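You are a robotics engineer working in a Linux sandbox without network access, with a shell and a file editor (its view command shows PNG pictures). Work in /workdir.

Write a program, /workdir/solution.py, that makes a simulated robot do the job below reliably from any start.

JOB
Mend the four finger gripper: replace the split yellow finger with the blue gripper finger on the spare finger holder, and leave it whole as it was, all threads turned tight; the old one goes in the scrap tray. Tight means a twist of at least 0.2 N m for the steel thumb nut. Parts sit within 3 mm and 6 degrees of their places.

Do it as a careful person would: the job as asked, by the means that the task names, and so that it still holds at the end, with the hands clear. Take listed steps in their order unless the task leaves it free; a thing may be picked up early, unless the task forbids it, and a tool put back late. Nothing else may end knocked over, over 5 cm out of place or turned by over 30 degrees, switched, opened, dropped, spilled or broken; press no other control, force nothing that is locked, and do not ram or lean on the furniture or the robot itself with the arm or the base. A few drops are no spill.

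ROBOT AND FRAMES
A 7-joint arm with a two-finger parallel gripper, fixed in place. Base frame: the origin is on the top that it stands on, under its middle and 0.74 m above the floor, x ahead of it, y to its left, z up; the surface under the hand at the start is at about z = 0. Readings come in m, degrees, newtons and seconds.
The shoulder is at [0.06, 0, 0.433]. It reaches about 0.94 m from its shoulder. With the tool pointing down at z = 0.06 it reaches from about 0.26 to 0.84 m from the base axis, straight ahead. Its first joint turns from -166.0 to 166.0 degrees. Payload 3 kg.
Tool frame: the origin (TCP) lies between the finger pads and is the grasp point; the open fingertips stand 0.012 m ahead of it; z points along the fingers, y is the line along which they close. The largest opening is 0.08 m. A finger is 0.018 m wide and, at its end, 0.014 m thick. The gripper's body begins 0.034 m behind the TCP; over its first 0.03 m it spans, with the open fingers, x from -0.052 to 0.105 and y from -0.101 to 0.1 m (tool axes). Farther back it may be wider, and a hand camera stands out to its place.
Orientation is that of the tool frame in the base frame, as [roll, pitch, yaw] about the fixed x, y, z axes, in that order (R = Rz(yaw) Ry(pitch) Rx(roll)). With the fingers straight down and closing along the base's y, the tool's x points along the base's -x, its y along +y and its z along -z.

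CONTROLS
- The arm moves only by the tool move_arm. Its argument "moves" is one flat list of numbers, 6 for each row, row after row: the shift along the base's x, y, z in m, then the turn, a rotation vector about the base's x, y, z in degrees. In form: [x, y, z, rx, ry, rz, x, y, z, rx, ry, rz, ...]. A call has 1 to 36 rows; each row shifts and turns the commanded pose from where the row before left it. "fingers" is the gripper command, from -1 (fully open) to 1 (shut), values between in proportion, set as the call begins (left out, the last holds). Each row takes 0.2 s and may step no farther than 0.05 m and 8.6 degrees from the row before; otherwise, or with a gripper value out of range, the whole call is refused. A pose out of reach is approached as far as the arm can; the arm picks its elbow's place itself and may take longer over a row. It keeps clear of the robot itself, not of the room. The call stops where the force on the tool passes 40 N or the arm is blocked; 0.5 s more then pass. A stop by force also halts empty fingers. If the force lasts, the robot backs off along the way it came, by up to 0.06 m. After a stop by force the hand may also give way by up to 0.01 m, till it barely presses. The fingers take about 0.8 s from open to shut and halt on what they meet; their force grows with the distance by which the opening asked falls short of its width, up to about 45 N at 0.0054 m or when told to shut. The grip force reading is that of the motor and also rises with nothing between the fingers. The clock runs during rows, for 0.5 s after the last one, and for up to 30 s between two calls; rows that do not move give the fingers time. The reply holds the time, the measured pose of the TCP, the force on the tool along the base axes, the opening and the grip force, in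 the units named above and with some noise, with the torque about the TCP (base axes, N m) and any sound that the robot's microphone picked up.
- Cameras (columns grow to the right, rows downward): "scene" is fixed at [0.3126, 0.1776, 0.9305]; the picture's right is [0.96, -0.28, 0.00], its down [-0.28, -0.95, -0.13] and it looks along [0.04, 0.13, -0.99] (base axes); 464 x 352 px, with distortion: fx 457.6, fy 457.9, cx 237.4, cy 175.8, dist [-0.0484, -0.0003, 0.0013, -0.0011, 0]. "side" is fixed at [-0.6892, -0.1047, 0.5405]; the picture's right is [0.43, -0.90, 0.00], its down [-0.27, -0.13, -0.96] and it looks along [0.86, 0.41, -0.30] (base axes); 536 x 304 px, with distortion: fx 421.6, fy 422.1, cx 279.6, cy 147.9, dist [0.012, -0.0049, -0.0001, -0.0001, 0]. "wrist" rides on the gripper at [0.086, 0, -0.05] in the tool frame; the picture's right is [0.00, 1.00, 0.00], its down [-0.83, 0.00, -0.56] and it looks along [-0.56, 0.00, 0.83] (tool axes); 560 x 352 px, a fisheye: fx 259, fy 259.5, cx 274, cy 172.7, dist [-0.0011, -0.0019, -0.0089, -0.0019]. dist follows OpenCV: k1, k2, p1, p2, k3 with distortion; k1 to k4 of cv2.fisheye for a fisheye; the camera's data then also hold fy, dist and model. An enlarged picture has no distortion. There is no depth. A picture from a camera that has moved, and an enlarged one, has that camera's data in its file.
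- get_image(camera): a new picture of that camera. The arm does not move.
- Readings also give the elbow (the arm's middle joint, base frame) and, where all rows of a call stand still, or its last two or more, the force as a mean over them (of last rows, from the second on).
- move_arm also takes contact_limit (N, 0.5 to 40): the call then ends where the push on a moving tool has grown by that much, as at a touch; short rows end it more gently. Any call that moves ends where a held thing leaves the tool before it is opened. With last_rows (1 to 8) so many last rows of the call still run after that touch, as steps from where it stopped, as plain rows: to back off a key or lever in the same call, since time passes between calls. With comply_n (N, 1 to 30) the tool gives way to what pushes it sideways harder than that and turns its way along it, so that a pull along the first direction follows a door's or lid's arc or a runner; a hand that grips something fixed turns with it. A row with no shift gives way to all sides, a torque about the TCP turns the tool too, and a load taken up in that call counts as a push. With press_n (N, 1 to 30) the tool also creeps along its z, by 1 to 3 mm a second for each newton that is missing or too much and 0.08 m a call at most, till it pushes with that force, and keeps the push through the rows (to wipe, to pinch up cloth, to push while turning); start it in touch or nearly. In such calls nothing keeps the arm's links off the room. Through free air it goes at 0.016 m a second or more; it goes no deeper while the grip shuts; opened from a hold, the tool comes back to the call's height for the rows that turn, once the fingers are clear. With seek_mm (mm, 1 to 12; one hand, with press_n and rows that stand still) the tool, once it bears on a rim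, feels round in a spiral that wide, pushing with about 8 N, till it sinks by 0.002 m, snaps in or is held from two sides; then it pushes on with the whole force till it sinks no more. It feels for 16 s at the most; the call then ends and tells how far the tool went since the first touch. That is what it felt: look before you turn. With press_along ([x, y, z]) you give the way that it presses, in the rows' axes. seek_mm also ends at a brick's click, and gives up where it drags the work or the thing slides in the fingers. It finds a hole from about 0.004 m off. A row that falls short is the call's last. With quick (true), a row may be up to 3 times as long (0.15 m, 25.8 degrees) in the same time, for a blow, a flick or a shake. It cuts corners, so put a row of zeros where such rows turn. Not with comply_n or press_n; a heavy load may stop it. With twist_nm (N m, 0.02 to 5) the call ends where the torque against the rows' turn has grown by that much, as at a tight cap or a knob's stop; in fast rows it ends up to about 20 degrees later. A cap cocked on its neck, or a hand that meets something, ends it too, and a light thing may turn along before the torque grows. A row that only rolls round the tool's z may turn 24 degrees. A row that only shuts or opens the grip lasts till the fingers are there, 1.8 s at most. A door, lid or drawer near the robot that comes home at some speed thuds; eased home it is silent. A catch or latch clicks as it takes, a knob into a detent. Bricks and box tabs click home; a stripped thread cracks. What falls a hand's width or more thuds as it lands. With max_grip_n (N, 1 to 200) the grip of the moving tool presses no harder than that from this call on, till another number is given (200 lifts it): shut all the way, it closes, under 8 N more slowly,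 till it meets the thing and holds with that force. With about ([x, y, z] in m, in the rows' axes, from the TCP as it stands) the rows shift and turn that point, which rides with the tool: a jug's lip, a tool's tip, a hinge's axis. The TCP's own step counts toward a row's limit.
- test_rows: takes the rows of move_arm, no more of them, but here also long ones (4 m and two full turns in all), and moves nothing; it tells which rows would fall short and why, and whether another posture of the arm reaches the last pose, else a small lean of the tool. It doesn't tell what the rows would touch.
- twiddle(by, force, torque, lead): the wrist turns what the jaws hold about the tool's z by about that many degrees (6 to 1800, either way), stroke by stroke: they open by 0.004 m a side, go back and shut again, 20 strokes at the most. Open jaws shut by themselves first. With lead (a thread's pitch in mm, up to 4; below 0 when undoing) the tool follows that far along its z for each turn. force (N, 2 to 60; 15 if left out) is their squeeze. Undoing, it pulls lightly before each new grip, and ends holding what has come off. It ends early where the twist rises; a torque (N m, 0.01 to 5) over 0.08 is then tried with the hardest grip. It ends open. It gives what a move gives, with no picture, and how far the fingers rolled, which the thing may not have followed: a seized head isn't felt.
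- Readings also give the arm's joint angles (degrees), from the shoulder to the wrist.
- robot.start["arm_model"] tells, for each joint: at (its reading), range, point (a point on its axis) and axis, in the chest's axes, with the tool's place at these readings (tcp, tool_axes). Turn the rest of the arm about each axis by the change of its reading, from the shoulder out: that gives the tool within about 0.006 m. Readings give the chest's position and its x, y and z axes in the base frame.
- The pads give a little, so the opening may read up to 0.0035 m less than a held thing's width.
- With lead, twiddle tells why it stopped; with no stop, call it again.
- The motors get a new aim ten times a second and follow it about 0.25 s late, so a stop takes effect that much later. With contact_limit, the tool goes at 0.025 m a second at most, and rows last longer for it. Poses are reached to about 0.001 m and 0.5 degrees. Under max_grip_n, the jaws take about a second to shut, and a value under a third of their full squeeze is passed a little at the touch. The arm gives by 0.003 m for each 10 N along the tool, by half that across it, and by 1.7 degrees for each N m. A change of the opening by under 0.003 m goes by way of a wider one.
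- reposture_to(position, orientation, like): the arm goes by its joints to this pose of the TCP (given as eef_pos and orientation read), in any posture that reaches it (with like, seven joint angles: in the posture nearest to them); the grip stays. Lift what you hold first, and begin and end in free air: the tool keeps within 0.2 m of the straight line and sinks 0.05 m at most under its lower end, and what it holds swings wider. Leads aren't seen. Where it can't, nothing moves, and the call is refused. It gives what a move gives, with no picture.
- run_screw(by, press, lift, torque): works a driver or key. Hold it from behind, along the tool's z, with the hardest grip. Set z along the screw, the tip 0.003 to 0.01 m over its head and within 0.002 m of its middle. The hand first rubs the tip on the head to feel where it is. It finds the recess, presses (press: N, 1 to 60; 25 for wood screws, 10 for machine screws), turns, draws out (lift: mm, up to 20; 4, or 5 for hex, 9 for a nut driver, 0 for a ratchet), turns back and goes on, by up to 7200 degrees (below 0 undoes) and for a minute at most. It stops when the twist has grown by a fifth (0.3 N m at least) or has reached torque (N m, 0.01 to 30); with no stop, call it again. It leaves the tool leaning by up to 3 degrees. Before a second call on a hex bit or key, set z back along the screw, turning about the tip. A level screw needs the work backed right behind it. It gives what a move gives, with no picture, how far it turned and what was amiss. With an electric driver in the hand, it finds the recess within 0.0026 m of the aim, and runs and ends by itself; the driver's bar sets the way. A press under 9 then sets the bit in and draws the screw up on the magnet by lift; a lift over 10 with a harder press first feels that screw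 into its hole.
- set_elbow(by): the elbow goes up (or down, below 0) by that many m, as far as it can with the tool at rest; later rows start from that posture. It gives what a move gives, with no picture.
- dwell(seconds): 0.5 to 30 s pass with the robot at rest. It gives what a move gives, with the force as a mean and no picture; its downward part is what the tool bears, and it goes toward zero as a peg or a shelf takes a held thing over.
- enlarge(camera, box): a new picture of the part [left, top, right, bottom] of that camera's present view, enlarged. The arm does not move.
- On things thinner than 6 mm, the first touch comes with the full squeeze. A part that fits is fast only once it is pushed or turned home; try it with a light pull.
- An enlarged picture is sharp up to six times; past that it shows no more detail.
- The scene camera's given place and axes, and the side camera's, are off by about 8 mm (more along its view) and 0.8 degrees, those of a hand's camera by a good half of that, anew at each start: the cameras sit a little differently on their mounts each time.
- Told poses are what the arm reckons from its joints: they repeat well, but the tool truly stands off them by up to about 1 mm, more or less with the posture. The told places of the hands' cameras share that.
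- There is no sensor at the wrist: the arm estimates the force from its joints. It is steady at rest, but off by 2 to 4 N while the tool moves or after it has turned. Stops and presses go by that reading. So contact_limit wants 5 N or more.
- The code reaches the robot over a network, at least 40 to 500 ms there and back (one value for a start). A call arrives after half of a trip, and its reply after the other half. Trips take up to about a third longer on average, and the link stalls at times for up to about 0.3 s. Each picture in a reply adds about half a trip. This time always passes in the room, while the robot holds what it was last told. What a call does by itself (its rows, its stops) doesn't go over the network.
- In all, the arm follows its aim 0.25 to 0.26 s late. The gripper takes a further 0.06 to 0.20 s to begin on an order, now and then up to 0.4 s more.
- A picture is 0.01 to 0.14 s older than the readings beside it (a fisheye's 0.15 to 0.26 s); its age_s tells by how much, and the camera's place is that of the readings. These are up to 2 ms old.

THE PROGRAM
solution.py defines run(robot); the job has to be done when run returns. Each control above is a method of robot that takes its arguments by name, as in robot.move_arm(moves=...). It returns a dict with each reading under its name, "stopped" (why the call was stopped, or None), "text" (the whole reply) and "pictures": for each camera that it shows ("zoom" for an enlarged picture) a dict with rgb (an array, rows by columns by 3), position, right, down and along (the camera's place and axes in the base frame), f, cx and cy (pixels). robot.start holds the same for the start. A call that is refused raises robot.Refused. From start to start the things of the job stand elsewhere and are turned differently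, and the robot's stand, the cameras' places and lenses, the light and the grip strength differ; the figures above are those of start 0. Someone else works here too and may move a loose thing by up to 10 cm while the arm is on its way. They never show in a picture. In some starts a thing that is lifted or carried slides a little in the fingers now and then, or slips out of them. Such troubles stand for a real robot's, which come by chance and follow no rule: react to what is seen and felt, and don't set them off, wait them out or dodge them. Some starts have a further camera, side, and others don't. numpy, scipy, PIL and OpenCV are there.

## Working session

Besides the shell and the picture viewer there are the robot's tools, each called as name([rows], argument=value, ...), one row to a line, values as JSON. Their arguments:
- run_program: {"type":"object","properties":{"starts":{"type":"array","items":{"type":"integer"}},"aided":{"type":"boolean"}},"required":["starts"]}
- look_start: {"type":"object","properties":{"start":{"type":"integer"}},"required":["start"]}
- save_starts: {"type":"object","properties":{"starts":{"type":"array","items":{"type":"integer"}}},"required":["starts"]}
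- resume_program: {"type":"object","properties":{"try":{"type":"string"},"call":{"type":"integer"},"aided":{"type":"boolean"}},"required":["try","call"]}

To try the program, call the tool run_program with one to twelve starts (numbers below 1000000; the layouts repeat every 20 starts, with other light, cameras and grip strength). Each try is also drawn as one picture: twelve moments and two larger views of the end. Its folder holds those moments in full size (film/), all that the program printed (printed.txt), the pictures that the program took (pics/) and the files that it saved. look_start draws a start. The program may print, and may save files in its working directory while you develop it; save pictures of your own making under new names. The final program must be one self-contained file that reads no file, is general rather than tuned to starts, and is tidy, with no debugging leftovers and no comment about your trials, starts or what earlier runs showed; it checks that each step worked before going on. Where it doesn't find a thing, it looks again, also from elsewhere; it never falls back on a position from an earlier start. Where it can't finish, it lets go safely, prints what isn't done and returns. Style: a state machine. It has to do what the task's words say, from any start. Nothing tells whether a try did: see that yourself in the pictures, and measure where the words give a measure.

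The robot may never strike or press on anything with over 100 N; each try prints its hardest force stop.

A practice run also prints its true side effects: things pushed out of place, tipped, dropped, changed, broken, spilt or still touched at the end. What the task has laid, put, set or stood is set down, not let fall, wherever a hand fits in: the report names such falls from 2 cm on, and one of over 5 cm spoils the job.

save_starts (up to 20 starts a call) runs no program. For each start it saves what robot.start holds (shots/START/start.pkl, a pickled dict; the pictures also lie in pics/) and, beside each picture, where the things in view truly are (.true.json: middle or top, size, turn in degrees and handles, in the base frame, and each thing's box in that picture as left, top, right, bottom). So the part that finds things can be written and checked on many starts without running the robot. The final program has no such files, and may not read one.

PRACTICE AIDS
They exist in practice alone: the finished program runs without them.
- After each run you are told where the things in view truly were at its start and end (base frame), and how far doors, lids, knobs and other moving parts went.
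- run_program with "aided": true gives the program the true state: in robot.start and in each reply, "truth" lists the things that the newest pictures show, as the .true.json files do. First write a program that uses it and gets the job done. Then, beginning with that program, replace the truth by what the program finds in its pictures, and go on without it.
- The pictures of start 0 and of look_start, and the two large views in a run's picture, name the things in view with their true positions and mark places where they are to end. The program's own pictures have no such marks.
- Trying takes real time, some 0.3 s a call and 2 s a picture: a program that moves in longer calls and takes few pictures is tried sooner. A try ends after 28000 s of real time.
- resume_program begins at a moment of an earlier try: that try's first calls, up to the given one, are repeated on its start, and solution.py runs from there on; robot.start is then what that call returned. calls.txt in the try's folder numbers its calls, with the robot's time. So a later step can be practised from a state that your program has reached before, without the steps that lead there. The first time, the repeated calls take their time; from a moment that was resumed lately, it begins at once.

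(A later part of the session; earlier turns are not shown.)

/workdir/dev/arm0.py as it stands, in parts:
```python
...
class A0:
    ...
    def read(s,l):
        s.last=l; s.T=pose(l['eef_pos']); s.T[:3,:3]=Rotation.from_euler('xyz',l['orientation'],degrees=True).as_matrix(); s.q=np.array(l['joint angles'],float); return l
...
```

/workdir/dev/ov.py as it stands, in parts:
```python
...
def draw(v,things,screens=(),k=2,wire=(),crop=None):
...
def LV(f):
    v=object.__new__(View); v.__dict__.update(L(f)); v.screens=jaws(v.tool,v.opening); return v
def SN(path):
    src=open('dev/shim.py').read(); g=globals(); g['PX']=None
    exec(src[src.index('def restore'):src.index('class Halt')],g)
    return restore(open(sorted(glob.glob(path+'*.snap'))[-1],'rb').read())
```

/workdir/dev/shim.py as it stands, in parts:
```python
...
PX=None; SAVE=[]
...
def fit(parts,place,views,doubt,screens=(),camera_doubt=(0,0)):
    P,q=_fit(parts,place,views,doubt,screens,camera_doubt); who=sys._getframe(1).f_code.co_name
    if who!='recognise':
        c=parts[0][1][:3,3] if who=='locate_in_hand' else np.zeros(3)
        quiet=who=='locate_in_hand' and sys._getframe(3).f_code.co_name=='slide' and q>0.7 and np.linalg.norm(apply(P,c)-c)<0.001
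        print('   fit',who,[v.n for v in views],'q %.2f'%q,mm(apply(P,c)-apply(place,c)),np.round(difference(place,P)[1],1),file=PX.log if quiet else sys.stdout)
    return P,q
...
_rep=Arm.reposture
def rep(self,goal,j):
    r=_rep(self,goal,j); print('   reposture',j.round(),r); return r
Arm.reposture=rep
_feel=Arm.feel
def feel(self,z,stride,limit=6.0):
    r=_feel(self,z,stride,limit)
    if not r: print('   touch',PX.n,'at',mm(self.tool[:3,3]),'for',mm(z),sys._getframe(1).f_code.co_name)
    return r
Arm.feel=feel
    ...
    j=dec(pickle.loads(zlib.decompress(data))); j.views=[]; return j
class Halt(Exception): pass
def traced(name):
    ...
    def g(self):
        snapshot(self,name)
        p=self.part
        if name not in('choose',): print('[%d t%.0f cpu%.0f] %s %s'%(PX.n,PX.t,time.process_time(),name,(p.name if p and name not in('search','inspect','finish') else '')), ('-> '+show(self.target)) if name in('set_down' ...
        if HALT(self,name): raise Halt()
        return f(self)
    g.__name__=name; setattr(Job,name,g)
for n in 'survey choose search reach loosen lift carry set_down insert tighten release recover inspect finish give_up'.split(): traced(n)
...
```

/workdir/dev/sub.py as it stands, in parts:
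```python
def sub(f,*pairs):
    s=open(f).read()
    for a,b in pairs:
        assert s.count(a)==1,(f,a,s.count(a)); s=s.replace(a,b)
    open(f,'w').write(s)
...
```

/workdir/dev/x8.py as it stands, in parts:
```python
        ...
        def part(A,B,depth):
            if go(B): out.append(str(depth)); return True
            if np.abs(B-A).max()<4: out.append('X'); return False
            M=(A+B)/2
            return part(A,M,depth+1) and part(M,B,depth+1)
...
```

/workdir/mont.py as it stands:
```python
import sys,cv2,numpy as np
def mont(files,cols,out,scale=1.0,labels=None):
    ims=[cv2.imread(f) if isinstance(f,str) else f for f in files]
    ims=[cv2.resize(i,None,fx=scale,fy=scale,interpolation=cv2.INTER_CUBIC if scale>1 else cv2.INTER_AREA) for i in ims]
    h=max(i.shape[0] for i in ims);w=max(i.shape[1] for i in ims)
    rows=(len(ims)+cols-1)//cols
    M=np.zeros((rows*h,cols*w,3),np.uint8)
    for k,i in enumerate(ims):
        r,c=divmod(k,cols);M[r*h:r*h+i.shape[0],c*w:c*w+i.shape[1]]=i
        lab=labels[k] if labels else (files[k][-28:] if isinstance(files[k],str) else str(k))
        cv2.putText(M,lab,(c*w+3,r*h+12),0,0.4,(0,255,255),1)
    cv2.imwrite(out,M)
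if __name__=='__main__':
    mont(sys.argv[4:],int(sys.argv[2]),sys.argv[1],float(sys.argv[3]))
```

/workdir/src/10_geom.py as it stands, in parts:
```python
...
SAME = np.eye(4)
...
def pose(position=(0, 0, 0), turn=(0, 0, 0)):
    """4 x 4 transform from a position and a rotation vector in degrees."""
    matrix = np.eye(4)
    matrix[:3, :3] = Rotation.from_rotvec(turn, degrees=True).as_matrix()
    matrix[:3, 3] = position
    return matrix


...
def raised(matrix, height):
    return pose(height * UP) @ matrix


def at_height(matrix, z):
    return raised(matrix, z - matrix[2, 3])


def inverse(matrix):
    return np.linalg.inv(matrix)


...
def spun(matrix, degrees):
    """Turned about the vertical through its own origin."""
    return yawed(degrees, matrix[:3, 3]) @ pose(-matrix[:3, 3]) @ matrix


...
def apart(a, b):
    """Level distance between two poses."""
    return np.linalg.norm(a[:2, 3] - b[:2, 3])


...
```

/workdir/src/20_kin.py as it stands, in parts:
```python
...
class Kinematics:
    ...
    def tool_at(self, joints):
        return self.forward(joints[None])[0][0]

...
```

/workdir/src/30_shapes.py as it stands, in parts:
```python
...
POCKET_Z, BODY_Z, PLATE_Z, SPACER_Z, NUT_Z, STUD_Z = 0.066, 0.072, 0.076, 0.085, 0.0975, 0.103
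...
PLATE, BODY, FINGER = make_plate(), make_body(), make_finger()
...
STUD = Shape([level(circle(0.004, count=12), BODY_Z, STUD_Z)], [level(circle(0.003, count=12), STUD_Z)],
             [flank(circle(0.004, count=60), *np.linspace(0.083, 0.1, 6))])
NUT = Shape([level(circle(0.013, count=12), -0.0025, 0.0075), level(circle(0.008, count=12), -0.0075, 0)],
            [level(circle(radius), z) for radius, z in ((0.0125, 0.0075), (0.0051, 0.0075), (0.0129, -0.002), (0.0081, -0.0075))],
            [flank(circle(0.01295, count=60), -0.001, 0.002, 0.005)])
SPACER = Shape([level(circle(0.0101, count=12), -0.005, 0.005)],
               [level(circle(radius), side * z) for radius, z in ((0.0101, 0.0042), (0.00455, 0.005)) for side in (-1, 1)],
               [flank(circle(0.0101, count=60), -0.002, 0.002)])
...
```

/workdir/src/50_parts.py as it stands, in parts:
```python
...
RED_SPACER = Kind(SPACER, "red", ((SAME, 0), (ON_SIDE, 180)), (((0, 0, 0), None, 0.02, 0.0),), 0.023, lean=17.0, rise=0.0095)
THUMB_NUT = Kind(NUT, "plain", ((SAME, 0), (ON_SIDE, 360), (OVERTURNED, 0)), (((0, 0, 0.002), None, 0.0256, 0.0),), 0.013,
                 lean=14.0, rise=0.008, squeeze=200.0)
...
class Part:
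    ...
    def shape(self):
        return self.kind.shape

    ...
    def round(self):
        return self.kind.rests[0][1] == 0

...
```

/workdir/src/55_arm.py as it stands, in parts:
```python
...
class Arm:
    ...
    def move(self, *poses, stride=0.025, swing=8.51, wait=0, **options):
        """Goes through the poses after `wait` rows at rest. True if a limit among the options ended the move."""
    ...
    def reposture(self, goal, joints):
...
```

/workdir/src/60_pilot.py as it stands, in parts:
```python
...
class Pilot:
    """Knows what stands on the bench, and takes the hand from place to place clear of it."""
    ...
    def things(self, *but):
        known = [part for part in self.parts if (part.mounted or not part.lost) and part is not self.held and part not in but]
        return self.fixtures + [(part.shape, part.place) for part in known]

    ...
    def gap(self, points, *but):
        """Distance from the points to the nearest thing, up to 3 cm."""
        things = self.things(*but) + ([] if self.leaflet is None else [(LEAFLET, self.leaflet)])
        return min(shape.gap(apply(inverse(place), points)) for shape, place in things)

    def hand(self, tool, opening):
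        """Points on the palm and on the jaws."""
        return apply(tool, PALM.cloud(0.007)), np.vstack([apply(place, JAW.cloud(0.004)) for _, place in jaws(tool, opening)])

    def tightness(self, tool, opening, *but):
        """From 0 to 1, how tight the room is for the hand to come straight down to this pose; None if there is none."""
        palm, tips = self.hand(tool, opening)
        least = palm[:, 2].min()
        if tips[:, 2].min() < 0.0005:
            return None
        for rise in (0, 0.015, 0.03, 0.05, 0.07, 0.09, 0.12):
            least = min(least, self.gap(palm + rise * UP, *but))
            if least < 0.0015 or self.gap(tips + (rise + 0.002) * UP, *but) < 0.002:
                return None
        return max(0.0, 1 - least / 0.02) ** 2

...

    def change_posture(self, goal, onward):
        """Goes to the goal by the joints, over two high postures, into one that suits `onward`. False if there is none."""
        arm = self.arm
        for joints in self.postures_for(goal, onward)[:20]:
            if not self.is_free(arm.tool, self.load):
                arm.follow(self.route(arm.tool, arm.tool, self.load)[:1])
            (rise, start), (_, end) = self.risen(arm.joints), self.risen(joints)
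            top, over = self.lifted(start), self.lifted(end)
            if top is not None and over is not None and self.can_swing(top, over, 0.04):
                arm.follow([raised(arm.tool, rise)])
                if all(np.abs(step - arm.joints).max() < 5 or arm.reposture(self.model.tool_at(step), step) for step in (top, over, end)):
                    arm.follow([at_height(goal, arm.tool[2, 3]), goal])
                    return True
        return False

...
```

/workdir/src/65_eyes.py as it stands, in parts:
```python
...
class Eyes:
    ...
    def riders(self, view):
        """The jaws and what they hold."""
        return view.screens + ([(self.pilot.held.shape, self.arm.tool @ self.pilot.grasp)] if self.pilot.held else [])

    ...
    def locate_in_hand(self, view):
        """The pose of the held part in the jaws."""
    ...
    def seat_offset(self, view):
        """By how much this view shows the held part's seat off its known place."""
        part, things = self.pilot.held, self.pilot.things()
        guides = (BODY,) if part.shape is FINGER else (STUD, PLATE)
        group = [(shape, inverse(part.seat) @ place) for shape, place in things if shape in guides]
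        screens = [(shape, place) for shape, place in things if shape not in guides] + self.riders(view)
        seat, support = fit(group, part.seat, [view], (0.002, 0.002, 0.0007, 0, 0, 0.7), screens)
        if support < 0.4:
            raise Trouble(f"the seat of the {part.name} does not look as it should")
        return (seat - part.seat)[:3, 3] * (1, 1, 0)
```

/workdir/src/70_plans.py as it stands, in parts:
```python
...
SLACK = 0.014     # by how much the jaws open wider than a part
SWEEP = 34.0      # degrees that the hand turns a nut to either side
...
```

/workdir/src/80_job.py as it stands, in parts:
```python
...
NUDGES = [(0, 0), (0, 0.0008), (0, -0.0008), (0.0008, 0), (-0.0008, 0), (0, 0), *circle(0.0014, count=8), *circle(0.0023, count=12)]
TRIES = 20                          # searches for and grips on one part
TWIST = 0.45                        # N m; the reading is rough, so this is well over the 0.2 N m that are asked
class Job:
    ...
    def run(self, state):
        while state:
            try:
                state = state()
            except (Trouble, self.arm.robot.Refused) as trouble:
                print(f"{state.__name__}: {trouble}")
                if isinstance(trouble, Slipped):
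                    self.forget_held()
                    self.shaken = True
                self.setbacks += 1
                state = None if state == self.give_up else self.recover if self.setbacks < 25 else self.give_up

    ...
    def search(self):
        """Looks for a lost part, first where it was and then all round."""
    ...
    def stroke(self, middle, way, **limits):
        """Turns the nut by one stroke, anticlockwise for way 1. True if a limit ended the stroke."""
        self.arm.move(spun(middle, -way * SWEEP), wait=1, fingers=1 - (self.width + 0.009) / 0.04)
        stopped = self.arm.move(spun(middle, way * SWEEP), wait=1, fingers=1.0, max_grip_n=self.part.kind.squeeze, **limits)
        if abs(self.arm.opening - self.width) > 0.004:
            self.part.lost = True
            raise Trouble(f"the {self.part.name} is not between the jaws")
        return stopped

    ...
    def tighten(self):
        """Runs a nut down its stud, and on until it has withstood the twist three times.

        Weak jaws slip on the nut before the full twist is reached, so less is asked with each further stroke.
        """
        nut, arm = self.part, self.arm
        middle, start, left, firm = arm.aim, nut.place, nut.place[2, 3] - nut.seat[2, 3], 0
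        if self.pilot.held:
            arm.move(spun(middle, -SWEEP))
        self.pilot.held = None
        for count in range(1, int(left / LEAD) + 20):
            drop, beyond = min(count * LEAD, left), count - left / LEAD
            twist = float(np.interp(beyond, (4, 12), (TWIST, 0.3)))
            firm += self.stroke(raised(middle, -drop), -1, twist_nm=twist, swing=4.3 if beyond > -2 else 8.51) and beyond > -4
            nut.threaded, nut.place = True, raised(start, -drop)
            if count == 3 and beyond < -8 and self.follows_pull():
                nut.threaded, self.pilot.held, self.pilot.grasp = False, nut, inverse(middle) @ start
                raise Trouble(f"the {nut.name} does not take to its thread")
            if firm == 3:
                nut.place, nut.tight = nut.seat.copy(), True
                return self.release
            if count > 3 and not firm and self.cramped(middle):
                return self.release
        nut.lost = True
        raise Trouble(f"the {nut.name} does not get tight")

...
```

```bash
cd /workdir; cat src/40_vision.py; sed -n 95,161p src/30_shapes.py
```

```text
# ---------------------------------------------------------------- pictures

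class View:
    """A picture with its camera's pose, and with `screens`: things that ride in front of the camera."""

    def __init__(self, picture, frame=None, screens=()):
        self.rgb = np.asarray(picture["rgb"])
        self.size = np.array(self.rgb.shape[1::-1])
        if frame is None:
            frame = pose(picture["position"])
            frame[:3, :3] = Rotation.from_matrix(np.array([picture[axis] for axis in ("right", "down", "along")]).T).as_matrix()
        self.frame, self.screens = frame, list(screens)
        self.focal = np.array([picture["f"], picture.get("fy", picture["f"])])
        self.centre = np.array([picture["cx"], picture["cy"]])
        self.fisheye = picture.get("model") == "fisheye"
        self.lens = np.array(picture.get("dist", np.zeros(5)), float)
        self.blurs = {}

    def relative_to(self, origin):
        view, back = copy.copy(self), inverse(origin)
        view.frame, view.screens = back @ self.frame, [(shape, back @ place) for shape, place in self.screens]
        return view

    @property
    def eye(self):
        return self.frame[:3, 3]

    def spread(self, angle):
        """Distance from the picture's centre, in focal lengths, at this angle off the camera's axis."""
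        if self.fisheye:
            return angle * np.polyval([*self.lens[::-1], 1], angle ** 2)
        return np.tan(angle) * np.polyval([*self.lens[1::-1], 1], np.tan(angle) ** 2)

    def project(self, points):
        x, y, z = np.moveaxis((points - self.eye) @ self.frame[:3, :3], -1, 0)
        radius = np.hypot(x, y) + 1e-12
        length = self.spread(np.minimum(np.arctan2(radius, z), 1.4 if self.fisheye else 1.1))
        return np.stack([x, y], -1) * (length / radius)[..., None] * self.focal + self.centre

    def ray(self, pixel):
        offset = (pixel - self.centre) / self.focal
        angles = np.linspace(0, 1.1, 500)
        angle = np.interp(np.linalg.norm(offset), self.spread(angles), angles)
        return self.frame[:3, :3] @ np.r_[np.sin(angle) * unit(offset), np.cos(angle)]

    def spot(self, pixel, z):
        """The point at height z that the pixel shows."""
        ray = self.ray(pixel)
        return self.eye + ray * (z - self.eye[2]) / min(ray[2], -0.05)

    def scale(self, point):
        """Pixels to a metre at this point."""
        return np.linalg.norm(np.diff(self.project(point + np.outer([0, 0.001], self.frame[:3, 0])), axis=0)) / 0.001

    def paint(self, things, grow=0):
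        """Mask of the pixels that the things cover."""
        mask = np.zeros(self.size[::-1], np.uint8)
        for shape, place in things:
            pixels = np.rint(8 * self.project(apply(place, shape.vertices))).astype(np.int32)
            for corners in np.split(pixels, np.cumsum([len(corners) for corners in shape.corners])[:-1]):
                cv2.fillConvexPoly(mask, cv2.convexHull(corners), 1, cv2.LINE_8, 3)
        return grown(mask, grow)

    @cached_property
    def shades(self):
        """For each pixel: the logarithms of red over green and of blue over green."""
        red, green, blue = cv2.split(np.log(cv2.GaussianBlur(self.rgb.astype(np.float32), (0, 0), 0.8) + 6))
        return np.dstack([red - green, blue - green])

    def shows(self, pixels, border=3):
        inside = ((pixels > border) & (pixels < self.size - 1 - border)).all(-1)
        if self.fisheye:
            inside &= np.linalg.norm(pixels - self.centre, axis=-1) < self.focal[0]
        return inside

    def hidden(self, points, screens, slack):
        hidden = np.zeros(len(points), bool)
        for shape, place in screens:
            back = inverse(place)
            hidden |= shape.hides(apply(back, points), apply(back, self.eye), slack)
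        return hidden

    def blurred(self, sigma):
        key = round(2 * np.log2(max(sigma, 0.7)))
        if key not in self.blurs:
            self.blurs[key] = cv2.GaussianBlur(np.sqrt(self.rgb.astype(np.float32) + 10), (0, 0), 2 ** (key / 2))
        return self.blurs[key]


def grown(mask, pixels):
    return cv2.dilate(mask.astype(np.uint8), np.ones((2 * int(pixels) + 1,) * 2, np.uint8)) > 0


def sample(image, pixels):
    grid = pixels.reshape(len(pixels), -1, 2).astype(np.float32)
    values = cv2.remap(image, grid, None, cv2.INTER_LINEAR, borderMode=cv2.BORDER_REPLICATE)
    return values.reshape(pixels.shape[:-1] + image.shape[2:])


def visible_edges(view, things, screens):
    """Points on the edges and outlines of the things that the view shows, with their directions."""
    points, tangents = [], []
    for shape, place in things:
        flanks, normals = apply(place, shape.flanks[:, :3]), shape.flanks[:, 3:] @ place[:3, :3].T
        rays = unit(flanks - view.eye)
        grazing = np.abs((rays * normals).sum(1)) < 0.06 * np.linalg.norm(np.cross(rays, place[:3, 2]), axis=1)
        points += [apply(place, shape.edges), flanks[grazing]]
        tangents += [shape.tangents @ place[:3, :3].T, unit(np.cross(rays, normals)[grazing])]
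    points, tangents = np.vstack(points), np.vstack(tangents)
    keep = view.shows(view.project(points)) & (np.abs((unit(points - view.eye) * tangents).sum(1)) < 0.95)
    points, tangents = points[keep], tangents[keep]
    keep = ~view.hidden(points, things, -0.0005) & ~view.hidden(points, screens, -0.0003) & ~view.hidden(points, view.screens, 0.001)
    return points[keep], tangents[keep]


OFFSETS = np.linspace(-1, 1, 41)


def edge_profiles(view, things, screens, origin, reach):
    """For each edge point, the contrast found across it within `reach`, and how the point answers to
    a shift and turn of the things (6 columns) and of the camera (6 columns)."""
    points, tangents = visible_edges(view, things, screens)
    if len(points) < 2:
        return np.zeros((0, len(OFFSETS))), np.zeros((0, 12)), np.zeros(0)
    across = unit(np.cross(tangents, points - view.eye))
    pixels = view.project(points)
    lengthwise = unit(view.project(points + 1e-4 * tangents) - pixels)
    normal = lengthwise[:, ::-1] * (1, -1)
    scale = ((view.project(points + 1e-4 * across) - pixels) * normal).sum(1) / 1e-4
    blur = max(0.7, np.median(np.abs(scale)) * reach / 20)
    line = pixels[:, None] + (scale * reach)[:, None, None] * OFFSETS[:, None] * normal[:, None]
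    image, step, side = view.blurred(blur), blur * normal[:, None], 2 * blur * lengthwise[:, None]
    change = sum(sample(image, line + k * side + step) - sample(image, line + k * side - step) for k in (-1, 0, 1)) / 3
    drift = (sample(image, line + side / 2) - sample(image, line - side / 2))
    contrast = np.maximum(np.linalg.norm(change, axis=2) - np.linalg.norm(drift, axis=2), 0) * view.shows(line)
    axes = view.frame[:3, :3]
    answer = np.hstack([across, np.cross(points - origin, across), -across @ axes, -np.cross(points - view.eye, across) @ axes])
    answer[:, [3, 4, 5, 9, 10, 11]] *= np.pi / 180
    return contrast, answer, 1 / np.abs(scale)


def best_shift(contrast, answer, reach):
    """The change, in units of its likely size, that lays the most edge points on edges."""
    strength = np.pad(contrast / (contrast + 1.0), ((0, 0), (1, 1)))
    rows, random = np.arange(len(strength)), np.random.default_rng(0)
    tries = np.vstack([np.zeros(answer.shape[1]), random.uniform(-1, 1, (2500, answer.shape[1]))])
    for spread in (0.2, 0.1, 0.05, 0.02):
        columns = np.clip(np.rint((tries @ answer.T / reach + 1) * (len(OFFSETS) - 1) / 2) + 1, 0, len(OFFSETS) + 1)
        score = strength[rows, columns.astype(int)].mean(1) * (1 - 0.03 * (tries ** 2).sum(1))
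        best = tries[np.argsort(-score)[:20]]
        tries = np.vstack([best, np.repeat(best, 30, 0) + spread * random.normal(size=(600, answer.shape[1]))])
    return best[0]


def nearest_edges(contrast, reach):
    """How far from each point the likeliest edge lies, and how clear it is."""
    peaks = (contrast[:, 1:-1] > contrast[:, :-2]) & (contrast[:, 1:-1] >= contrast[:, 2:])
    clear = peaks * contrast[:, 1:-1] / (contrast[:, 1:-1] + 0.4)
    column = np.argmax(clear * np.exp(-2 * OFFSETS[1:-1] ** 2), 1)
    rows = np.arange(len(contrast))
    before, at, after = (contrast[rows, column + k] for k in (0, 1, 2))
    between_samples = np.clip((after - before) / (2 * (2 * at - before - after) + 1e-9), -0.5, 0.5)
    return reach * (OFFSETS[column + 1] + between_samples * (OFFSETS[1] - OFFSETS[0])), clear[rows, column]


def fit(parts, place, views, doubt, screens=(), camera_doubt=(0, 0)):
    """Pose at which the edges of the parts (shapes with poses relative to `place`) match the views.

    `doubt` tells how far `place` may be off along and about the base axes (m, degrees); with
    `camera_doubt` the camera's mount is corrected too. Also gives the share of the edges that was found.
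    """
    doubt = np.r_[doubt, np.repeat(camera_doubt, 3)]
    free, total = doubt > 0, np.zeros(np.count_nonzero(doubt))
    reach, searched = None, 0
    for remaining in range(7, -1, -1):
        things = [(shape, place @ offset) for shape, offset in parts]

        def measure(distance):
            found = [edge_profiles(view, things, screens, place[:3, 3], distance) for view in views]
            contrast, answer, pixel = (np.concatenate(column) for column in zip(*found))
            return contrast, answer[:, free] * doubt[free], pixel

        if reach is None:
            _, answer, pixel = measure(0.002)
            if len(answer) < 12:
                return place, 0.0
            finest = max(0.0007, 2.5 * np.median(pixel))
            reach = first = max(finest, 1.2 * np.percentile(np.linalg.norm(answer, axis=1), 90))
        contrast, answer, pixel = measure(reach)
        if len(answer) < 12:
            return place, 0.0
        distance, clear = nearest_edges(contrast, reach)
        noise = np.hypot(0.00015, 0.6 * pixel)
        if remaining == 0:
            return place, float(np.mean((clear > 0.45) & (np.abs(distance) < 2 * noise)))
        if searched < 2 and reach > 1.5 * finest:
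            change = best_shift(contrast, answer * reach / first, reach) * reach / first
            searched += 1
        else:
            change = np.zeros(len(total))
            for _ in range(6):
                weight = clear ** 2 / (noise ** 2 + (distance - answer @ change) ** 2) / 4
                normal = (answer.T * weight) @ answer + np.eye(len(total))
                change = np.linalg.solve(normal, (answer.T * weight) @ distance - total)
        total += change
        step = np.zeros(12)
        step[free] = change * doubt[free]
        place = pose(place[:3, 3] + step[:3], step[3:6]) @ pose(-place[:3, 3]) @ place
        for view in views:
            view.frame = view.frame @ pose(step[6:9], step[9:])
        reach = max(finest, reach / 2.5)
# The gripper to be mended, in its own frame: x along the studs' line, z up from the table.
SLOTS = [(x, y) for x in (-0.020, 0.020) for y in (-0.025, 0.025)]
STUDS = [(-0.068, 0.0), (0.068, 0.0)]
POCKET_Z, BODY_Z, PLATE_Z, SPACER_Z, NUT_Z, STUD_Z = 0.066, 0.072, 0.076, 0.085, 0.0975, 0.103


def make_plate():
    outline, block, bar = cross_outline(0.102, 0.006)
    holes = [oblong(0.0115, 0.0096, middle=(x, 1.008 * y)) for x, y in SLOTS]
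    holes += [circle(0.0045, stud, 12) for stud in STUDS]
    return Shape([level(part, -0.004, 0.004) for part in (block, bar)],
                 [level(loop, z) for loop in [outline, *holes] for z in (-0.004, 0.004)], spacing=0.003)


def make_body():
    outline, block, bar = cross_outline(0.080, 0.008)
    solids = [level(block, 0.05, BODY_Z), level(bar, 0.05, BODY_Z), level(circle(0.04, count=12), 0, 0.05),
              box((-0.047, 0.047), (-0.047, 0.047), (0, 0.012)), *PORT.corners]
    pockets = [oblong(0.0135, 0.0135, middle=slot) for slot in SLOTS]
    return Shape(solids, [level(loop, BODY_Z) for loop in [outline, *pockets]])


def make_finger():
    """Standing on its flange, the bellows towards +x."""
    def section(z, count):
        front, side = (np.interp(z, (0.012, 0.055, 0.092), sizes) for sizes in ((0.0087, 0.0083, 0.0048), (0.0105, 0.0101, 0.0075)))
        angles = np.linspace(-np.pi / 2, np.pi / 2, count)
        belly = np.c_[(front + 0.002) * np.cos(angles) - 0.002, side * np.sin(angles)]
        return np.vstack([(-0.008, 0.0004 - side), belly, (-0.008, side - 0.0004)])

    corner = np.array([(0.013, 0.008), (0.0118, 0.0118), (0.008, 0.013)])
    flange = np.vstack([apply(yawed(turn), level(corner, 0))[:, :2] for turn in (0, 90, 180, 270)])
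    stem = [level(section(z, 7), z) for z in (0.006, 0.055, 0.094)] + [level(oblong(0.004, 0.004, middle=(-0.004, 0)), 0.098)]
    beads = [flank(section(z, 41), z - 0.001, z + 0.001) for z in np.linspace(0.0118, 0.0923, 8)]
    return Shape([level(flange, 0, 0.006), np.vstack(stem)], [level(flange, 0), level(flange, 0.006)], beads)


PORT = Shape([box((-0.018, -0.002), (0.03, 0.058), (0.015, 0.04))])
PLATE, BODY, FINGER = make_plate(), make_body(), make_finger()
BODY_TOP = Shape([level(outline, BODY_Z - 0.001, 0.08) for outline in cross_outline(0.102, 0.006)[1:]])
STUD = Shape([level(circle(0.004, count=12), BODY_Z, STUD_Z)], [level(circle(0.003, count=12), STUD_Z)],
             [flank(circle(0.004, count=60), *np.linspace(0.083, 0.1, 6))])
NUT = Shape([level(circle(0.013, count=12), -0.0025, 0.0075), level(circle(0.008, count=12), -0.0075, 0)],
            [level(circle(radius), z) for radius, z in ((0.0125, 0.0075), (0.0051, 0.0075), (0.0129, -0.002), (0.0081, -0.0075))],
            [flank(circle(0.01295, count=60), -0.001, 0.002, 0.005)])
SPACER = Shape([level(circle(0.0101, count=12), -0.005, 0.005)],
               [level(circle(radius), side * z) for radius, z in ((0.0101, 0.0042), (0.00455, 0.005)) for side in (-1, 1)],
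               [flank(circle(0.0101, count=60), -0.002, 0.002)])
TRAY_FLOOR = 0.004
TRAY = Shape([level(oblong(0.075, 0.055, 0.008), 0, TRAY_FLOOR),
              *(box((side * 0.071, side * 0.075), (-0.052, 0.052), (0, 0.03)) for side in (-1, 1)),
              *(box((-0.072, 0.072), (side * 0.051, side * 0.055), (0, 0.03)) for side in (-1, 1))],
             [level(oblong(0.075, 0.055, 0.008), 0.03)], spacing=0.006)
LEAFLET = Shape([np.vstack([box((-0.6, 0.6), (0, -0.4), (0,)), box((-0.6, 0.6), (-0.175, -0.4), (0.27,))])])
STAND = Shape([box((-0.2, 0.148), (-0.222, 0.222), (0, 0.102))])

# The robot's own hand, in the tool frame; a jaw is given for the opening 0.
PALM = Shape([box((-0.019, 0.019), (-0.102, 0.102), (-0.034, -0.06)), box((-0.03, 0.03), (-0.102, 0.102), (-0.06, -0.105)),
              box((-0.053, -0.02), (-0.016, 0.016), (-0.044, -0.082)), box((0.074, 0.106), (-0.0135, 0.0135), (-0.042, -0.075)),
              np.vstack([box((0.02, 0.03), (-0.012, 0.012), (-0.085, -0.105)), box((0.075, 0.09), (-0.012, 0.012), (-0.06, -0.08))]),
              level(circle(0.052, count=12), -0.1, -0.2)])
JAW = Shape([box((-0.009, 0.009), (0, 0.014), (-0.012, 0.012)),
             np.vstack([box((-0.009, 0.009), (0.004, 0.015), (-0.008,)), box((-0.0105, 0.0105), (0.01, 0.029), (-0.034,))])])


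def jaws(tool, opening):
    return [(JAW, tool @ yawed(turn) @ pose((0, opening / 2, 0))) for turn in (0, 180)]
```

```bash
cd /workdir; cat > t55.py <<'EOF'
exec(open('dev/ov.py').read())
d='runs/042_start111/'
j=SN(d+'s0885_reach'); p=j.part; ims=[]
for n in (891,894):
    v=LV(d+'v%04d.pkl'%n); P,q=fit([(p.shape,SAME)],p.place,[v],(0.003,0.003,0,0,0,4),j.pilot.things(p)); print(n,q,v.tool[:3,3],v.opening, v.rgb.shape)
    ims.append(draw(v,[(p.shape,P)],j.pilot.things(p),k=1,wire=j.pilot.things(p)[2:]+v.screens))
d='runs/042_start113/'
j=SN(d+'s0444_insert'); p=j.pilot.held
put=j.target@inverse(j.pilot.grasp)
print(j.planner.tightness(p,put,j.width,p))
for sh in (0,0.0004,0.0008,-0.0004):
    g=pose((sh,0,0))@j.pilot.grasp; put=raised(j.target@inverse(g),0.003); palm,tips=j.pilot.hand(put,j.width+SLACK)
    print(sh,j.pilot.gap(palm,p),j.pilot.gap(tips,p), j.pilot.grasp[:3,3])
for d,n in (('runs/042_start104/',728),('runs/042_start111/',None)):
    import os
    for f in sorted(glob.glob(d+'s*_insert.snap')):
        j=SN(f[:-5]); p=j.pilot.held
        if p.kind is THUMB_NUT:
            n=int(os.path.basename(f)[1:5])+2; v=LV(d+'v%04d.pkl'%n)
            ims.append(draw(v,[(s,pl) for s,pl in j.pilot.things() if s in(STUD,PLATE,SPACER)],j.eyes.riders(v),k=1))
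H=max(i.shape[0] for i in ims); W=max(i.shape[1] for i in ims); ims=[cv2.copyMakeBorder(i,0,H-i.shape[0],0,W-i.shape[1],0) for i in ims]
while len(ims)%3: ims.append(ims[0]*0)
cv2.imwrite('v/a.png',np.vstack([np.hstack(ims[i:i+3]) for i in range(0,len(ims),3)]))
EOF
python3 t55.py
```

```text
891 0.7307692307692307 [0.4628 0.3139 0.1329] 0.0394 (560, 560, 3)
894 0.0 [0.4629 0.3152 0.0494] 0.0394 (560, 560, 3)
0.8246358702445232
0 0.001838107254534033 0.006544365203187651 [ 0.0627 -0.0001  0.018 ]
0.0004 0.0018389893856894952 0.006544746817809394 [ 0.0627 -0.0001  0.018 ]
0.0008 0.0018398715168449712 0.0065451284324311715 [ 0.0627 -0.0001  0.018 ]
-0.0004 0.0018372251233785292 0.006546130170813243 [ 0.0627 -0.0001  0.018 ]
```

View /workdir/v/a.png

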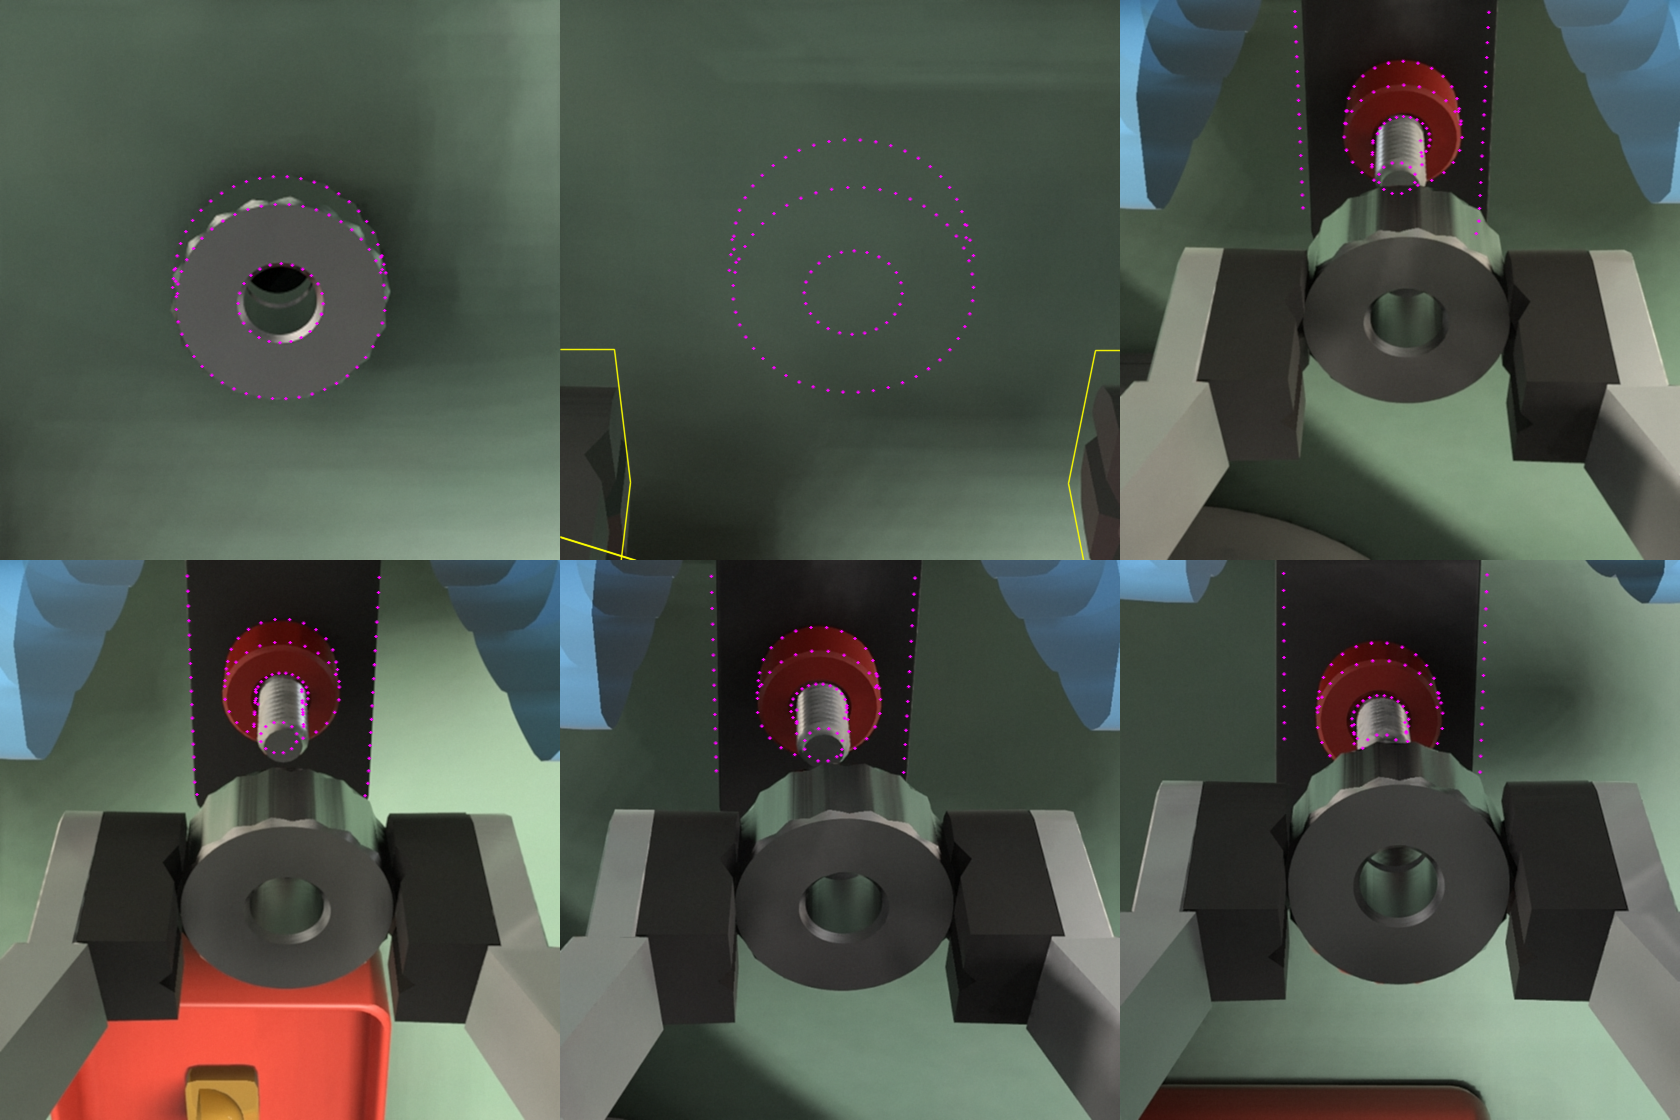

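```bash
cd /workdir; cat > t56.py <<'EOF'
exec(open('dev/ov.py').read())
import os,re
for d in ('runs/042_start104/','runs/042_start111/','runs/042_start113/',glob.glob('runs/040*')[0]+'/'):
    mv={int(l.split()[0]):l for l in open(d+'moves.txt')}
    for f in sorted(glob.glob(d+'s*_insert.snap')):
        j=SN(f[:-5]); p=j.pilot.held
        if p.kind not in (THUMB_NUT,RED_SPACER): continue
        n0=int(os.path.basename(f)[1:5]); n=n0+2; v=LV(d+'v%04d.pkl'%n); j.arm.tool=v.tool
        g=j.eyes.locate_in_hand(v); j.pilot.grasp=g
        put=j.target@inverse(g)
        if p.kind is THUMB_NUT:
            ks=[k for k in sorted(mv) if n0<k<n0+45 and 'twist_nm' in mv[k]]
        else:
            nx=min(int(os.path.basename(x)[1:5]) for x in glob.glob(d+'s*_re[lc]*.snap') if int(os.path.basename(x)[1:5])>n0); ks=[nx]
        pos=np.array([eval(re.search(r'\} (\[[^\]]*\])',mv[k])[1]) for k in ks]).mean(0)
        out=[]
        things=j.pilot.things()
        for guides in ((STUD,PLATE),(STUD,SPACER),(SPACER,),(STUD,),(STUD,PLATE,SPACER)):
            group=[(s,inverse(p.seat)@(pl if s is not SPACER else at_height(p.seat,SPACER_Z))) for s,pl in things if s in guides and (s is not SPACER or apart(pl,p.seat)<0.01)]
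            if not group: out.append('      -     '); continue
            screens=[(s,pl) for s,pl in things if s not in guides]+j.eyes.riders(v)
            seat,q=fit(group,p.seat,[v],(0.002,0.002,0.0007,0,0,0.7),screens); out.append('%4.1f %4.1f q%.1f'%(*((seat-p.seat)[:2,3]*1000),q))
        print(d[-4:-1],p.name.ljust(15),'end',((pos-put[:3,3])[:2]*1000).round(1),' | '.join(out))
EOF
python3 t56.py
```

```text
Traceback (most recent call last):
  File "/workdir/t56.py", line 4, in <module>
    mv={int(l.split()[0]):l for l in open(d+'moves.txt')}
        ~~~^^^^^^^^^^^^^^
ValueError: invalid literal for int() with base 10: 'fit'
```

```bash
cd /workdir; sed -i "s/for l in open(d+'moves.txt')}/for l in open(d+'moves.txt') if l[0].isdigit()}/" t56.py; python3 t56.py
```

```text
104 far spacer      end [0.5 0.9]  0.2  0.6 q0.9 |  0.3  1.0 q0.9 |       -      |  0.3  1.0 q0.9 |  0.2  0.6 q0.9
104 near spacer     end [ 0.1 -1.5]  0.7 -1.4 q0.8 | -0.5 -1.3 q0.9 |       -      | -0.5 -1.3 q0.9 |  0.7 -1.4 q0.8
104 near thumb nut  end [ 0.2 -0.1]  0.2 -1.7 q0.8 |  0.1 -1.2 q0.9 |  0.1 -1.2 q1.0 | -0.5 -1.3 q0.9 |  0.2 -1.6 q0.8
104 far thumb nut   end [ 0.2 -0.1]  1.0  1.1 q0.7 |  0.2  0.9 q0.9 |  0.3  0.8 q0.9 |  0.6  1.5 q0.9 |  0.5  0.7 q0.8
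111 far spacer      end [1.  0.7] -0.0  0.6 q0.9 | -0.1  0.7 q0.9 |       -      | -0.1  0.7 q0.9 | -0.0  0.6 q0.9
111 far spacer      end [0.4 0.8]  0.0  0.6 q0.7 | -0.1  0.7 q1.0 |       -      | -0.1  0.7 q1.0 |  0.0  0.6 q0.7
111 near spacer     end [-1.1 -0.5] -0.4 -1.1 q0.6 | -0.5 -0.5 q0.9 |       -      | -0.5 -0.5 q0.9 | -0.4 -1.1 q0.6
111 near thumb nut  end [-1.4  0.3] -0.3 -1.2 q0.8 | -0.9 -0.8 q0.9 | -0.9 -0.6 q0.9 | -0.7 -0.8 q0.9 | -0.9 -0.9 q0.7
111 far thumb nut   end [-0.   0.3]  2.1  0.3 q0.9 |  0.3  0.4 q0.8 |  0.3  0.3 q1.0 |  0.0  0.0 q0.0 |  0.3  0.4 q0.6
113 far spacer      end [0.7 1.2]  0.4  1.0 q0.9 |  0.4  1.2 q1.0 |       -      |  0.4  1.2 q1.0 |  0.4  1.0 q0.9
113 near spacer     end [ 0.1 -1. ] -0.1 -0.9 q0.8 | -0.2 -1.0 q0.9 |       -      | -0.2 -1.0 q0.9 | -0.1 -0.9 q0.8
113 near thumb nut  end [-0.4 -0.2] -0.3 -1.0 q1.0 |  0.1 -0.7 q0.9 |  0.1 -0.9 q0.9 | -0.3 -1.0 q0.9 |  0.0 -0.8 q0.9
113 far thumb nut   end [ 0.8 -0.3]  1.0  0.9 q0.8 |  0.6  1.1 q0.9 |  0.7  1.0 q0.9 |  0.5  1.1 q0.9 |  0.9  0.9 q0.9
rt8 far spacer      end [0.4 0.4] -0.2  0.4 q1.0 | -0.1  0.4 q1.0 |       -      | -0.1  0.4 q1.0 | -0.2  0.4 q1.0
rt8 near spacer     end [-0.1 -0.3]  0.0 -0.3 q0.9 | -0.1 -0.8 q0.9 |       -      | -0.1 -0.8 q0.9 |  0.0 -0.3 q0.9
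rt8 near thumb nut  end [nan nan] -0.2 -0.6 q0.9 |  0.1 -0.4 q1.0 |  0.1 -0.4 q0.9 | -0.1 -0.7 q0.0 |  0.1 -0.4 q1.0
rt8 far thumb nut   end [nan nan]  0.7 -0.3 q0.8 |  0.4  0.1 q0.8 |  0.5  0.0 q1.0 |  0.5  0.7 q0.9 |  0.8 -0.1 q0.8/workdir/t56.py:15: RuntimeWarning: Mean of empty slice.
  pos=np.array([eval(re.search(r'\} (\[[^\]]*\])',mv[k])[1]) for k in ks]).mean(0)
numpy/_core/_methods.py:144: RuntimeWarning: invalid value encountered in scalar divide
  ret = ret.dtype.type(ret / rcount)
```

```bash
cd /workdir; cat dev/sub.py; cat > /tmp/e1.py <<'EOF'
exec(open('dev/sub.py').read())
sub('src/60_pilot.py',
('''                if all(np.abs(step - arm.joints).max() < 5 or arm.reposture(self.model.tool_at(step), step) for step in (top, over, end)):
''','''                if all(map(self.swing_to, (top, over, end))):
'''),
('''    def change_posture(self''','''    def swing_to(self, joints):
        """Takes the joints straight to this posture, in steps too short for a detour. False if one is refused."""
        widest = np.abs(joints - self.arm.joints).max()
        steps = np.linspace(self.arm.joints, joints, int(widest / 15) + 2)[1:]
        return widest < 5 or all(self.arm.reposture(self.model.tool_at(step), step) for step in steps)

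    def change_posture(self'''),
('''            if least < 0.0015 or self.gap''','''            if least < (0.0002 if self.held else 0.0015) or self.gap'''))
sub('src/65_eyes.py',
('''        part, things = self.pilot.held, self.pilot.things()
        guides = (BODY,) if part.shape is FINGER else (STUD, PLATE)
        group = [(shape, inverse(part.seat) @ place) for shape, place in things if shape in guides]
        screens = [(shape, place) for shape, place in things if shape not in guides] + self.riders(view)
''','''        part, whole = self.pilot.held, self.pilot.fixtures + [(other.shape, other.seat) for other in self.pilot.parts]
        guides = {FINGER: (BODY,), SPACER: (STUD, PLATE), NUT: (STUD, SPACER)}[part.shape]
        group = [(shape, inverse(part.seat) @ place) for shape, place in whole if shape in guides]
        screens = [(shape, place) for shape, place in self.pilot.things() if shape not in guides] + self.riders(view)
'''))
sub('src/80_job.py',
('''        stopped = self.arm.move(spun(middle, way * SWEEP), wait=1, fingers=1.0, max_grip_n=self.part.kind.squeeze, **limits)
''','''        self.arm.move(wait=1, fingers=1.0, max_grip_n=GENTLE)
        stopped = self.arm.move(spun(middle, way * SWEEP), wait=1, max_grip_n=self.part.kind.squeeze, **limits)
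'''),
('and beyond > -4','and beyond > -1'),
('''except (Trouble, self.arm.robot.Refused) as trouble:''','''except Exception as trouble:'''),
('''TRIES = 20 ''','''GENTLE = 20.0                       # N with which the jaws meet a nut that cannot give way
TRIES = 20 '''))
sub('dev/shim.py',('class Halt(Exception)','class Halt(BaseException)'),
('''        return f(self)
''','''        try: return f(self)
        except (Trouble,PX.Refused): raise
        except Exception: traceback.print_exc(file=sys.stdout); raise Halt()
'''),
('''r=_rep(self,goal,j); print('   reposture',j.round(),r); return r''','''r=_rep(self,goal,j)
    if not r: print('   refused',self.joints.round(),j.round())
    return r
_sw=Pilot.swing_to
def sw(self,j):
    r=_sw(self,j); print('   swing',j.round(),r); return r
Pilot.swing_to=sw'''))
EOF
python3 /tmp/e1.py; grep -h recognise runs/042*/printed.txt runs/040*/printed.txt | cut -c1-150; cat dry.py | head -80
```

```text
def sub(f,*pairs):
    s=open(f).read()
    for a,b in pairs:
        assert s.count(a)==1,(f,a,s.count(a)); s=s.replace(a,b)
    open(f,'w').write(s)
def cut(f,a,b):
    s=open(f).read(); i=s.index(a); return s[i:s.index(b,i)]
   recognise scrap tray [30, 34] [555.  405.4  15. ] 1.87 [556.2 407.7   0. ] yaw 44.7 tilt 0.7
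   recognise spare blue finger [37, 40] [336.8 347.2  49. ] 1.77 [335.4 348.2   0.1] yaw 74.2 tilt 0.4
   recognise scrap tray [30, 33] [542.6 398.9  15. ] 1.91 [554.7 406.9  -0.2] yaw 45.2 tilt 0.8
   recognise spare blue finger [36, 39] [202.1 286.9  49. ] 1.73 [200.1 290.    0.1] yaw -170.1 tilt 0.3
   recognise far thumb nut [900, 903] [399.7 315.6   7.5] 1.59 [399.6 312.8   8.3] yaw -0.6 tilt 0.4
   recognise scrap tray [30, 33] [556.4 470.5  15. ] 1.85 [555.8 476.   -0.1] yaw 44.7 tilt 1.5
   recognise spare blue finger [36, 39] [188.  213.1  49. ] 1.75 [179.1 209.6   0.3] yaw 22.4 tilt 0.8
   recognise near thumb nut [637, 640] [541.  347.1   7.5] 0.87 [541. 351.  13.] yaw 40.1 tilt 89.8
   recognise near thumb nut [643, 646] [516.  521.7  13. ] 0.00 False
   recognise near thumb nut [649, 652] [524.9 531.5  13. ] 0.00 False
   recognise near thumb nut [658, 661] [329.8 458.4   7.5] 1.31 [331.5 457.8   7.9] yaw -1.3 tilt 0.4
   recognise retainer plate [408, 411] [221.3 425.1   4. ] 1.83 [220.1 427.7   4.5] yaw 45.1 tilt 0.2
   recognise far spacer [520, 523] [492.1 337.5  10.1] 1.87 [492.5 339.1   5.8] yaw -0.1 tilt 0.3
   recognise near thumb nut [787, 790] [322.9 273.9  97.3] 1.71 [322.9 273.8  97.9] yaw 45.9 tilt 1.8
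   recognise far thumb nut [1033, 1036] [419.6 369.6  97.3] 1.76 [419.  369.9  98.4] yaw 46.6 tilt 0.9
   recognise far thumb nut [1215, 1218] [419.6 369.6  97.3] 1.69 [419.1 370.   98.1] yaw 44.4 tilt 1.7
   recognise far thumb nut [1397, 1400] [419.6 369.6  97.3] 1.73 [419.1 370.   98. ] yaw 44.3 tilt 1.4
exec(open('dev/ov.py').read())
import traceback
class Fake:
    class Refused(Exception): pass
    def __init__(s,st):
        s.start=st; s.k=Kinematics(st); s.q=np.array(st['joint angles'],float)[None]; s.T=s.k.forward(s.q)[0][0]; s.op=0.08; s.n=0; s.job=None; s.worst=99; s.reps=0; s.mingap=9; s.low=set()
    def reply(s,stop=None):
        T=s.k.forward(s.q)[0][0]; s.n+=1
        return dict(eef_pos=T[:3,3],orientation=Rotation.from_matrix(T[:3,:3]).as_euler('xyz',degrees=True),opening=s.op,wrist_force=[0,0,0],ft_torque=[0,0,0],stopped=stop,**{'joint angles':s.q[0]})
    def move_arm(s,moves,fingers=None,contact_limit=None,twist_nm=None,**kw):
        if fingers is not None: s.op=s.job.width if fingers==1 else 0.04*(1-fingers)
        for r in np.reshape(moves,(-1,6)):
            assert np.linalg.norm(r[:3])<=0.05 and np.linalg.norm(r[3:])<=8.6,r
            N=pose(s.T[:3,3]+r[:3],r[3:])@pose(-s.T[:3,3])@s.T; p=s.job.pilot.held
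            if p and contact_limit and r[2]<0:
                P=N@s.job.pilot.grasp
                floor=(p.seat[2,3]+THREAD*(p.kind is THUMB_NUT)) if apart(P,p.seat)<0.01 else P[2,3]-p.shape.bottom(P)+TRAY_FLOOR*(p is s.job.scrap)
                if P[2,3]<floor-0.0005: return s.reply('as was asked')
            s.T=N
            if np.abs(r).max()>0:
                q,_=s.k.solve(s.q,s.T,3); s.q=np.clip(q,s.k.low-[0,0,0,14,0,0,0],s.k.high); s.worst=min(s.worst,s.k.margin(s.q)[0])
                if s.k.margin(s.q)[0]<2.5: s.low.add((sys._getframe(3).f_code.co_name,s.job.part and s.job.part.name,int(np.argmin(np.minimum(s.q-s.k.low,s.k.high-s.q)))))
        return s.reply()
    def dwell(s,seconds): return s.reply()
    def reposture_to(s,position,orientation,like):
        s.q=np.array(like)[None]; s.T=s.k.forward(s.q)[0][0]; s.reps+=1
        if V: print('   reposture',np.round(like))
        return s.reply()
def world(s):
    st=L(f'shots/{s}/start.pkl'); th=truth(s); B=true_base(s); R=Fake(st); job=Job(R); R.job=job; e=job.eyes; job.arm.note(R.reply()); job.arm.aim=job.arm.tool
    sp=[(k[1],t['yaw']) for k,t in th.items() if k[0]=='blue gripper finger' and k[1][2]<0.06][0]; tr=[(k[1],t['yaw']) for k,t in th.items() if k[0]=='mend scrap'][0]
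    lf=[(k[1],t['yaw']) for k,t in th.items() if k[0]=='gripper leaflet']
    LF=yawed(lf[0][1]+180,(*lf[0][0][:2],0))@pose((0,0.0965,0)) if lf else B@pose((0,-0.13,0))
    SP=yawed(sp[1],(*sp[0][:2],0)); TR=yawed(tr[1],(*tr[0][:2],0))
    def map_bench(base,view):
        e.map=TableMap(B); P=e.map.points; Q=apply(inverse(B),P); ok=(Q[...,1]<0.225)&(apply(inverse(LF),P)[...,1]>0)&~((P[...,0]<0.165)&(np.abs(P[...,1])<0.24))
        for T,x,y in((B,.1,.03),(B,.06,.06),(SP,.02,.02),(TR,.08,.06),(B@pose((-.24,.1,0)),.035,.035)): ok&=~(np.abs(apply(inverse(T),P)[...,:2])<(x,y)).all(-1)
        e.map.votes=ok*2.; job.pilot.leaflet=LF; return []
    def cal(base,g): e.base=B
    e.find_base=lambda:(e.overview(B[:3,3]) or B,SLOTS[1],None); e.map_bench=map_bench; e.calibrate=cal; job.arm.look=lambda *a:None
    e.watch=lambda v:True; e.confirm=lambda p:True; e.locate_in_hand=lambda v:job.pilot.grasp; e.seat_offset=lambda v:np.zeros(3)
    job.survey(); job.tray.place,job.tray.lost=TR,False; job.parts[1].place,job.parts[1].lost=SP,False
    def search():
        p=next(p for p in job.parts if p.lost); t=tilt_of(p.place); p.lost=False
        if t<30: P=levelled(p.place)
        else: P=pose(turn=unit(np.cross(p.place[:3,2],UP))*(t-90))@p.place; P[:3,3]=p.place[:3,3]
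        p.place=raised(P,-p.shape.bottom(P)); return job.choose
    job.search=search
    def loosen():
        m=job.arm.aim
        for i in range(3):
            job.stroke(m,1)
            if job.cramped(m): print('cramped',i); return job.release
        job.arm.move(raised(m,THREAD)); job.part.threaded=False; job.part.place=raised(job.part.place,THREAD); return job.lift
    def tighten():
        m=job.arm.aim; job.pilot.held=None; job.part.threaded=True
        for i in range(3):
            job.stroke(m,-1)
            if i>2 and job.cramped(m): print('cramped',i); return job.release
        job.part.tight=True; job.part.place=job.part.seat; return job.release
    job.loosen,job.tighten=loosen,tighten; e.confirm=lambda p,v=None:True; job.arm.look=lambda *a:View(job.arm.wrist_picture,job.arm.tool@job.arm.mount)
    return job,R,B
def drive(job,R,B):
    state=job.choose; picks=0; bad=[]
    while state:
        name=state.__name__; t=time.time()
        try: state=state()
        except Trouble as tr:
            bad.append((name,job.part.name,str(tr))); state=job.recover if len(bad)<3 else None
        picks+=name=='lift'
        if V and name in('reach','carry'):
            T=inverse(B)@job.arm.tool; print('%-6s %-20s uv %s yaw %4.0f lean %3.0f  j %s %.1fs'%(name,job.part.name,np.round(T[:3,3],3),heading(T[:3,0]),np.degrees(np.arcsin(T[2,0])),job.arm.joints.round(),time.time()-t))
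    return picks,bad
if __name__=='__main__':
    S=[int(a) for a in sys.argv[1:]] or range(20); V=len(S)==1
    for s in S:
        t=time.time(); job,R,B=world(s); picks,bad=drive(job,R,B); print(s,'picks',picks,'reps',R.reps,'margin %.0f'%R.worst,'cpu %.0f'%(time.time()-t),bad,R.low or '',flush=True)
```

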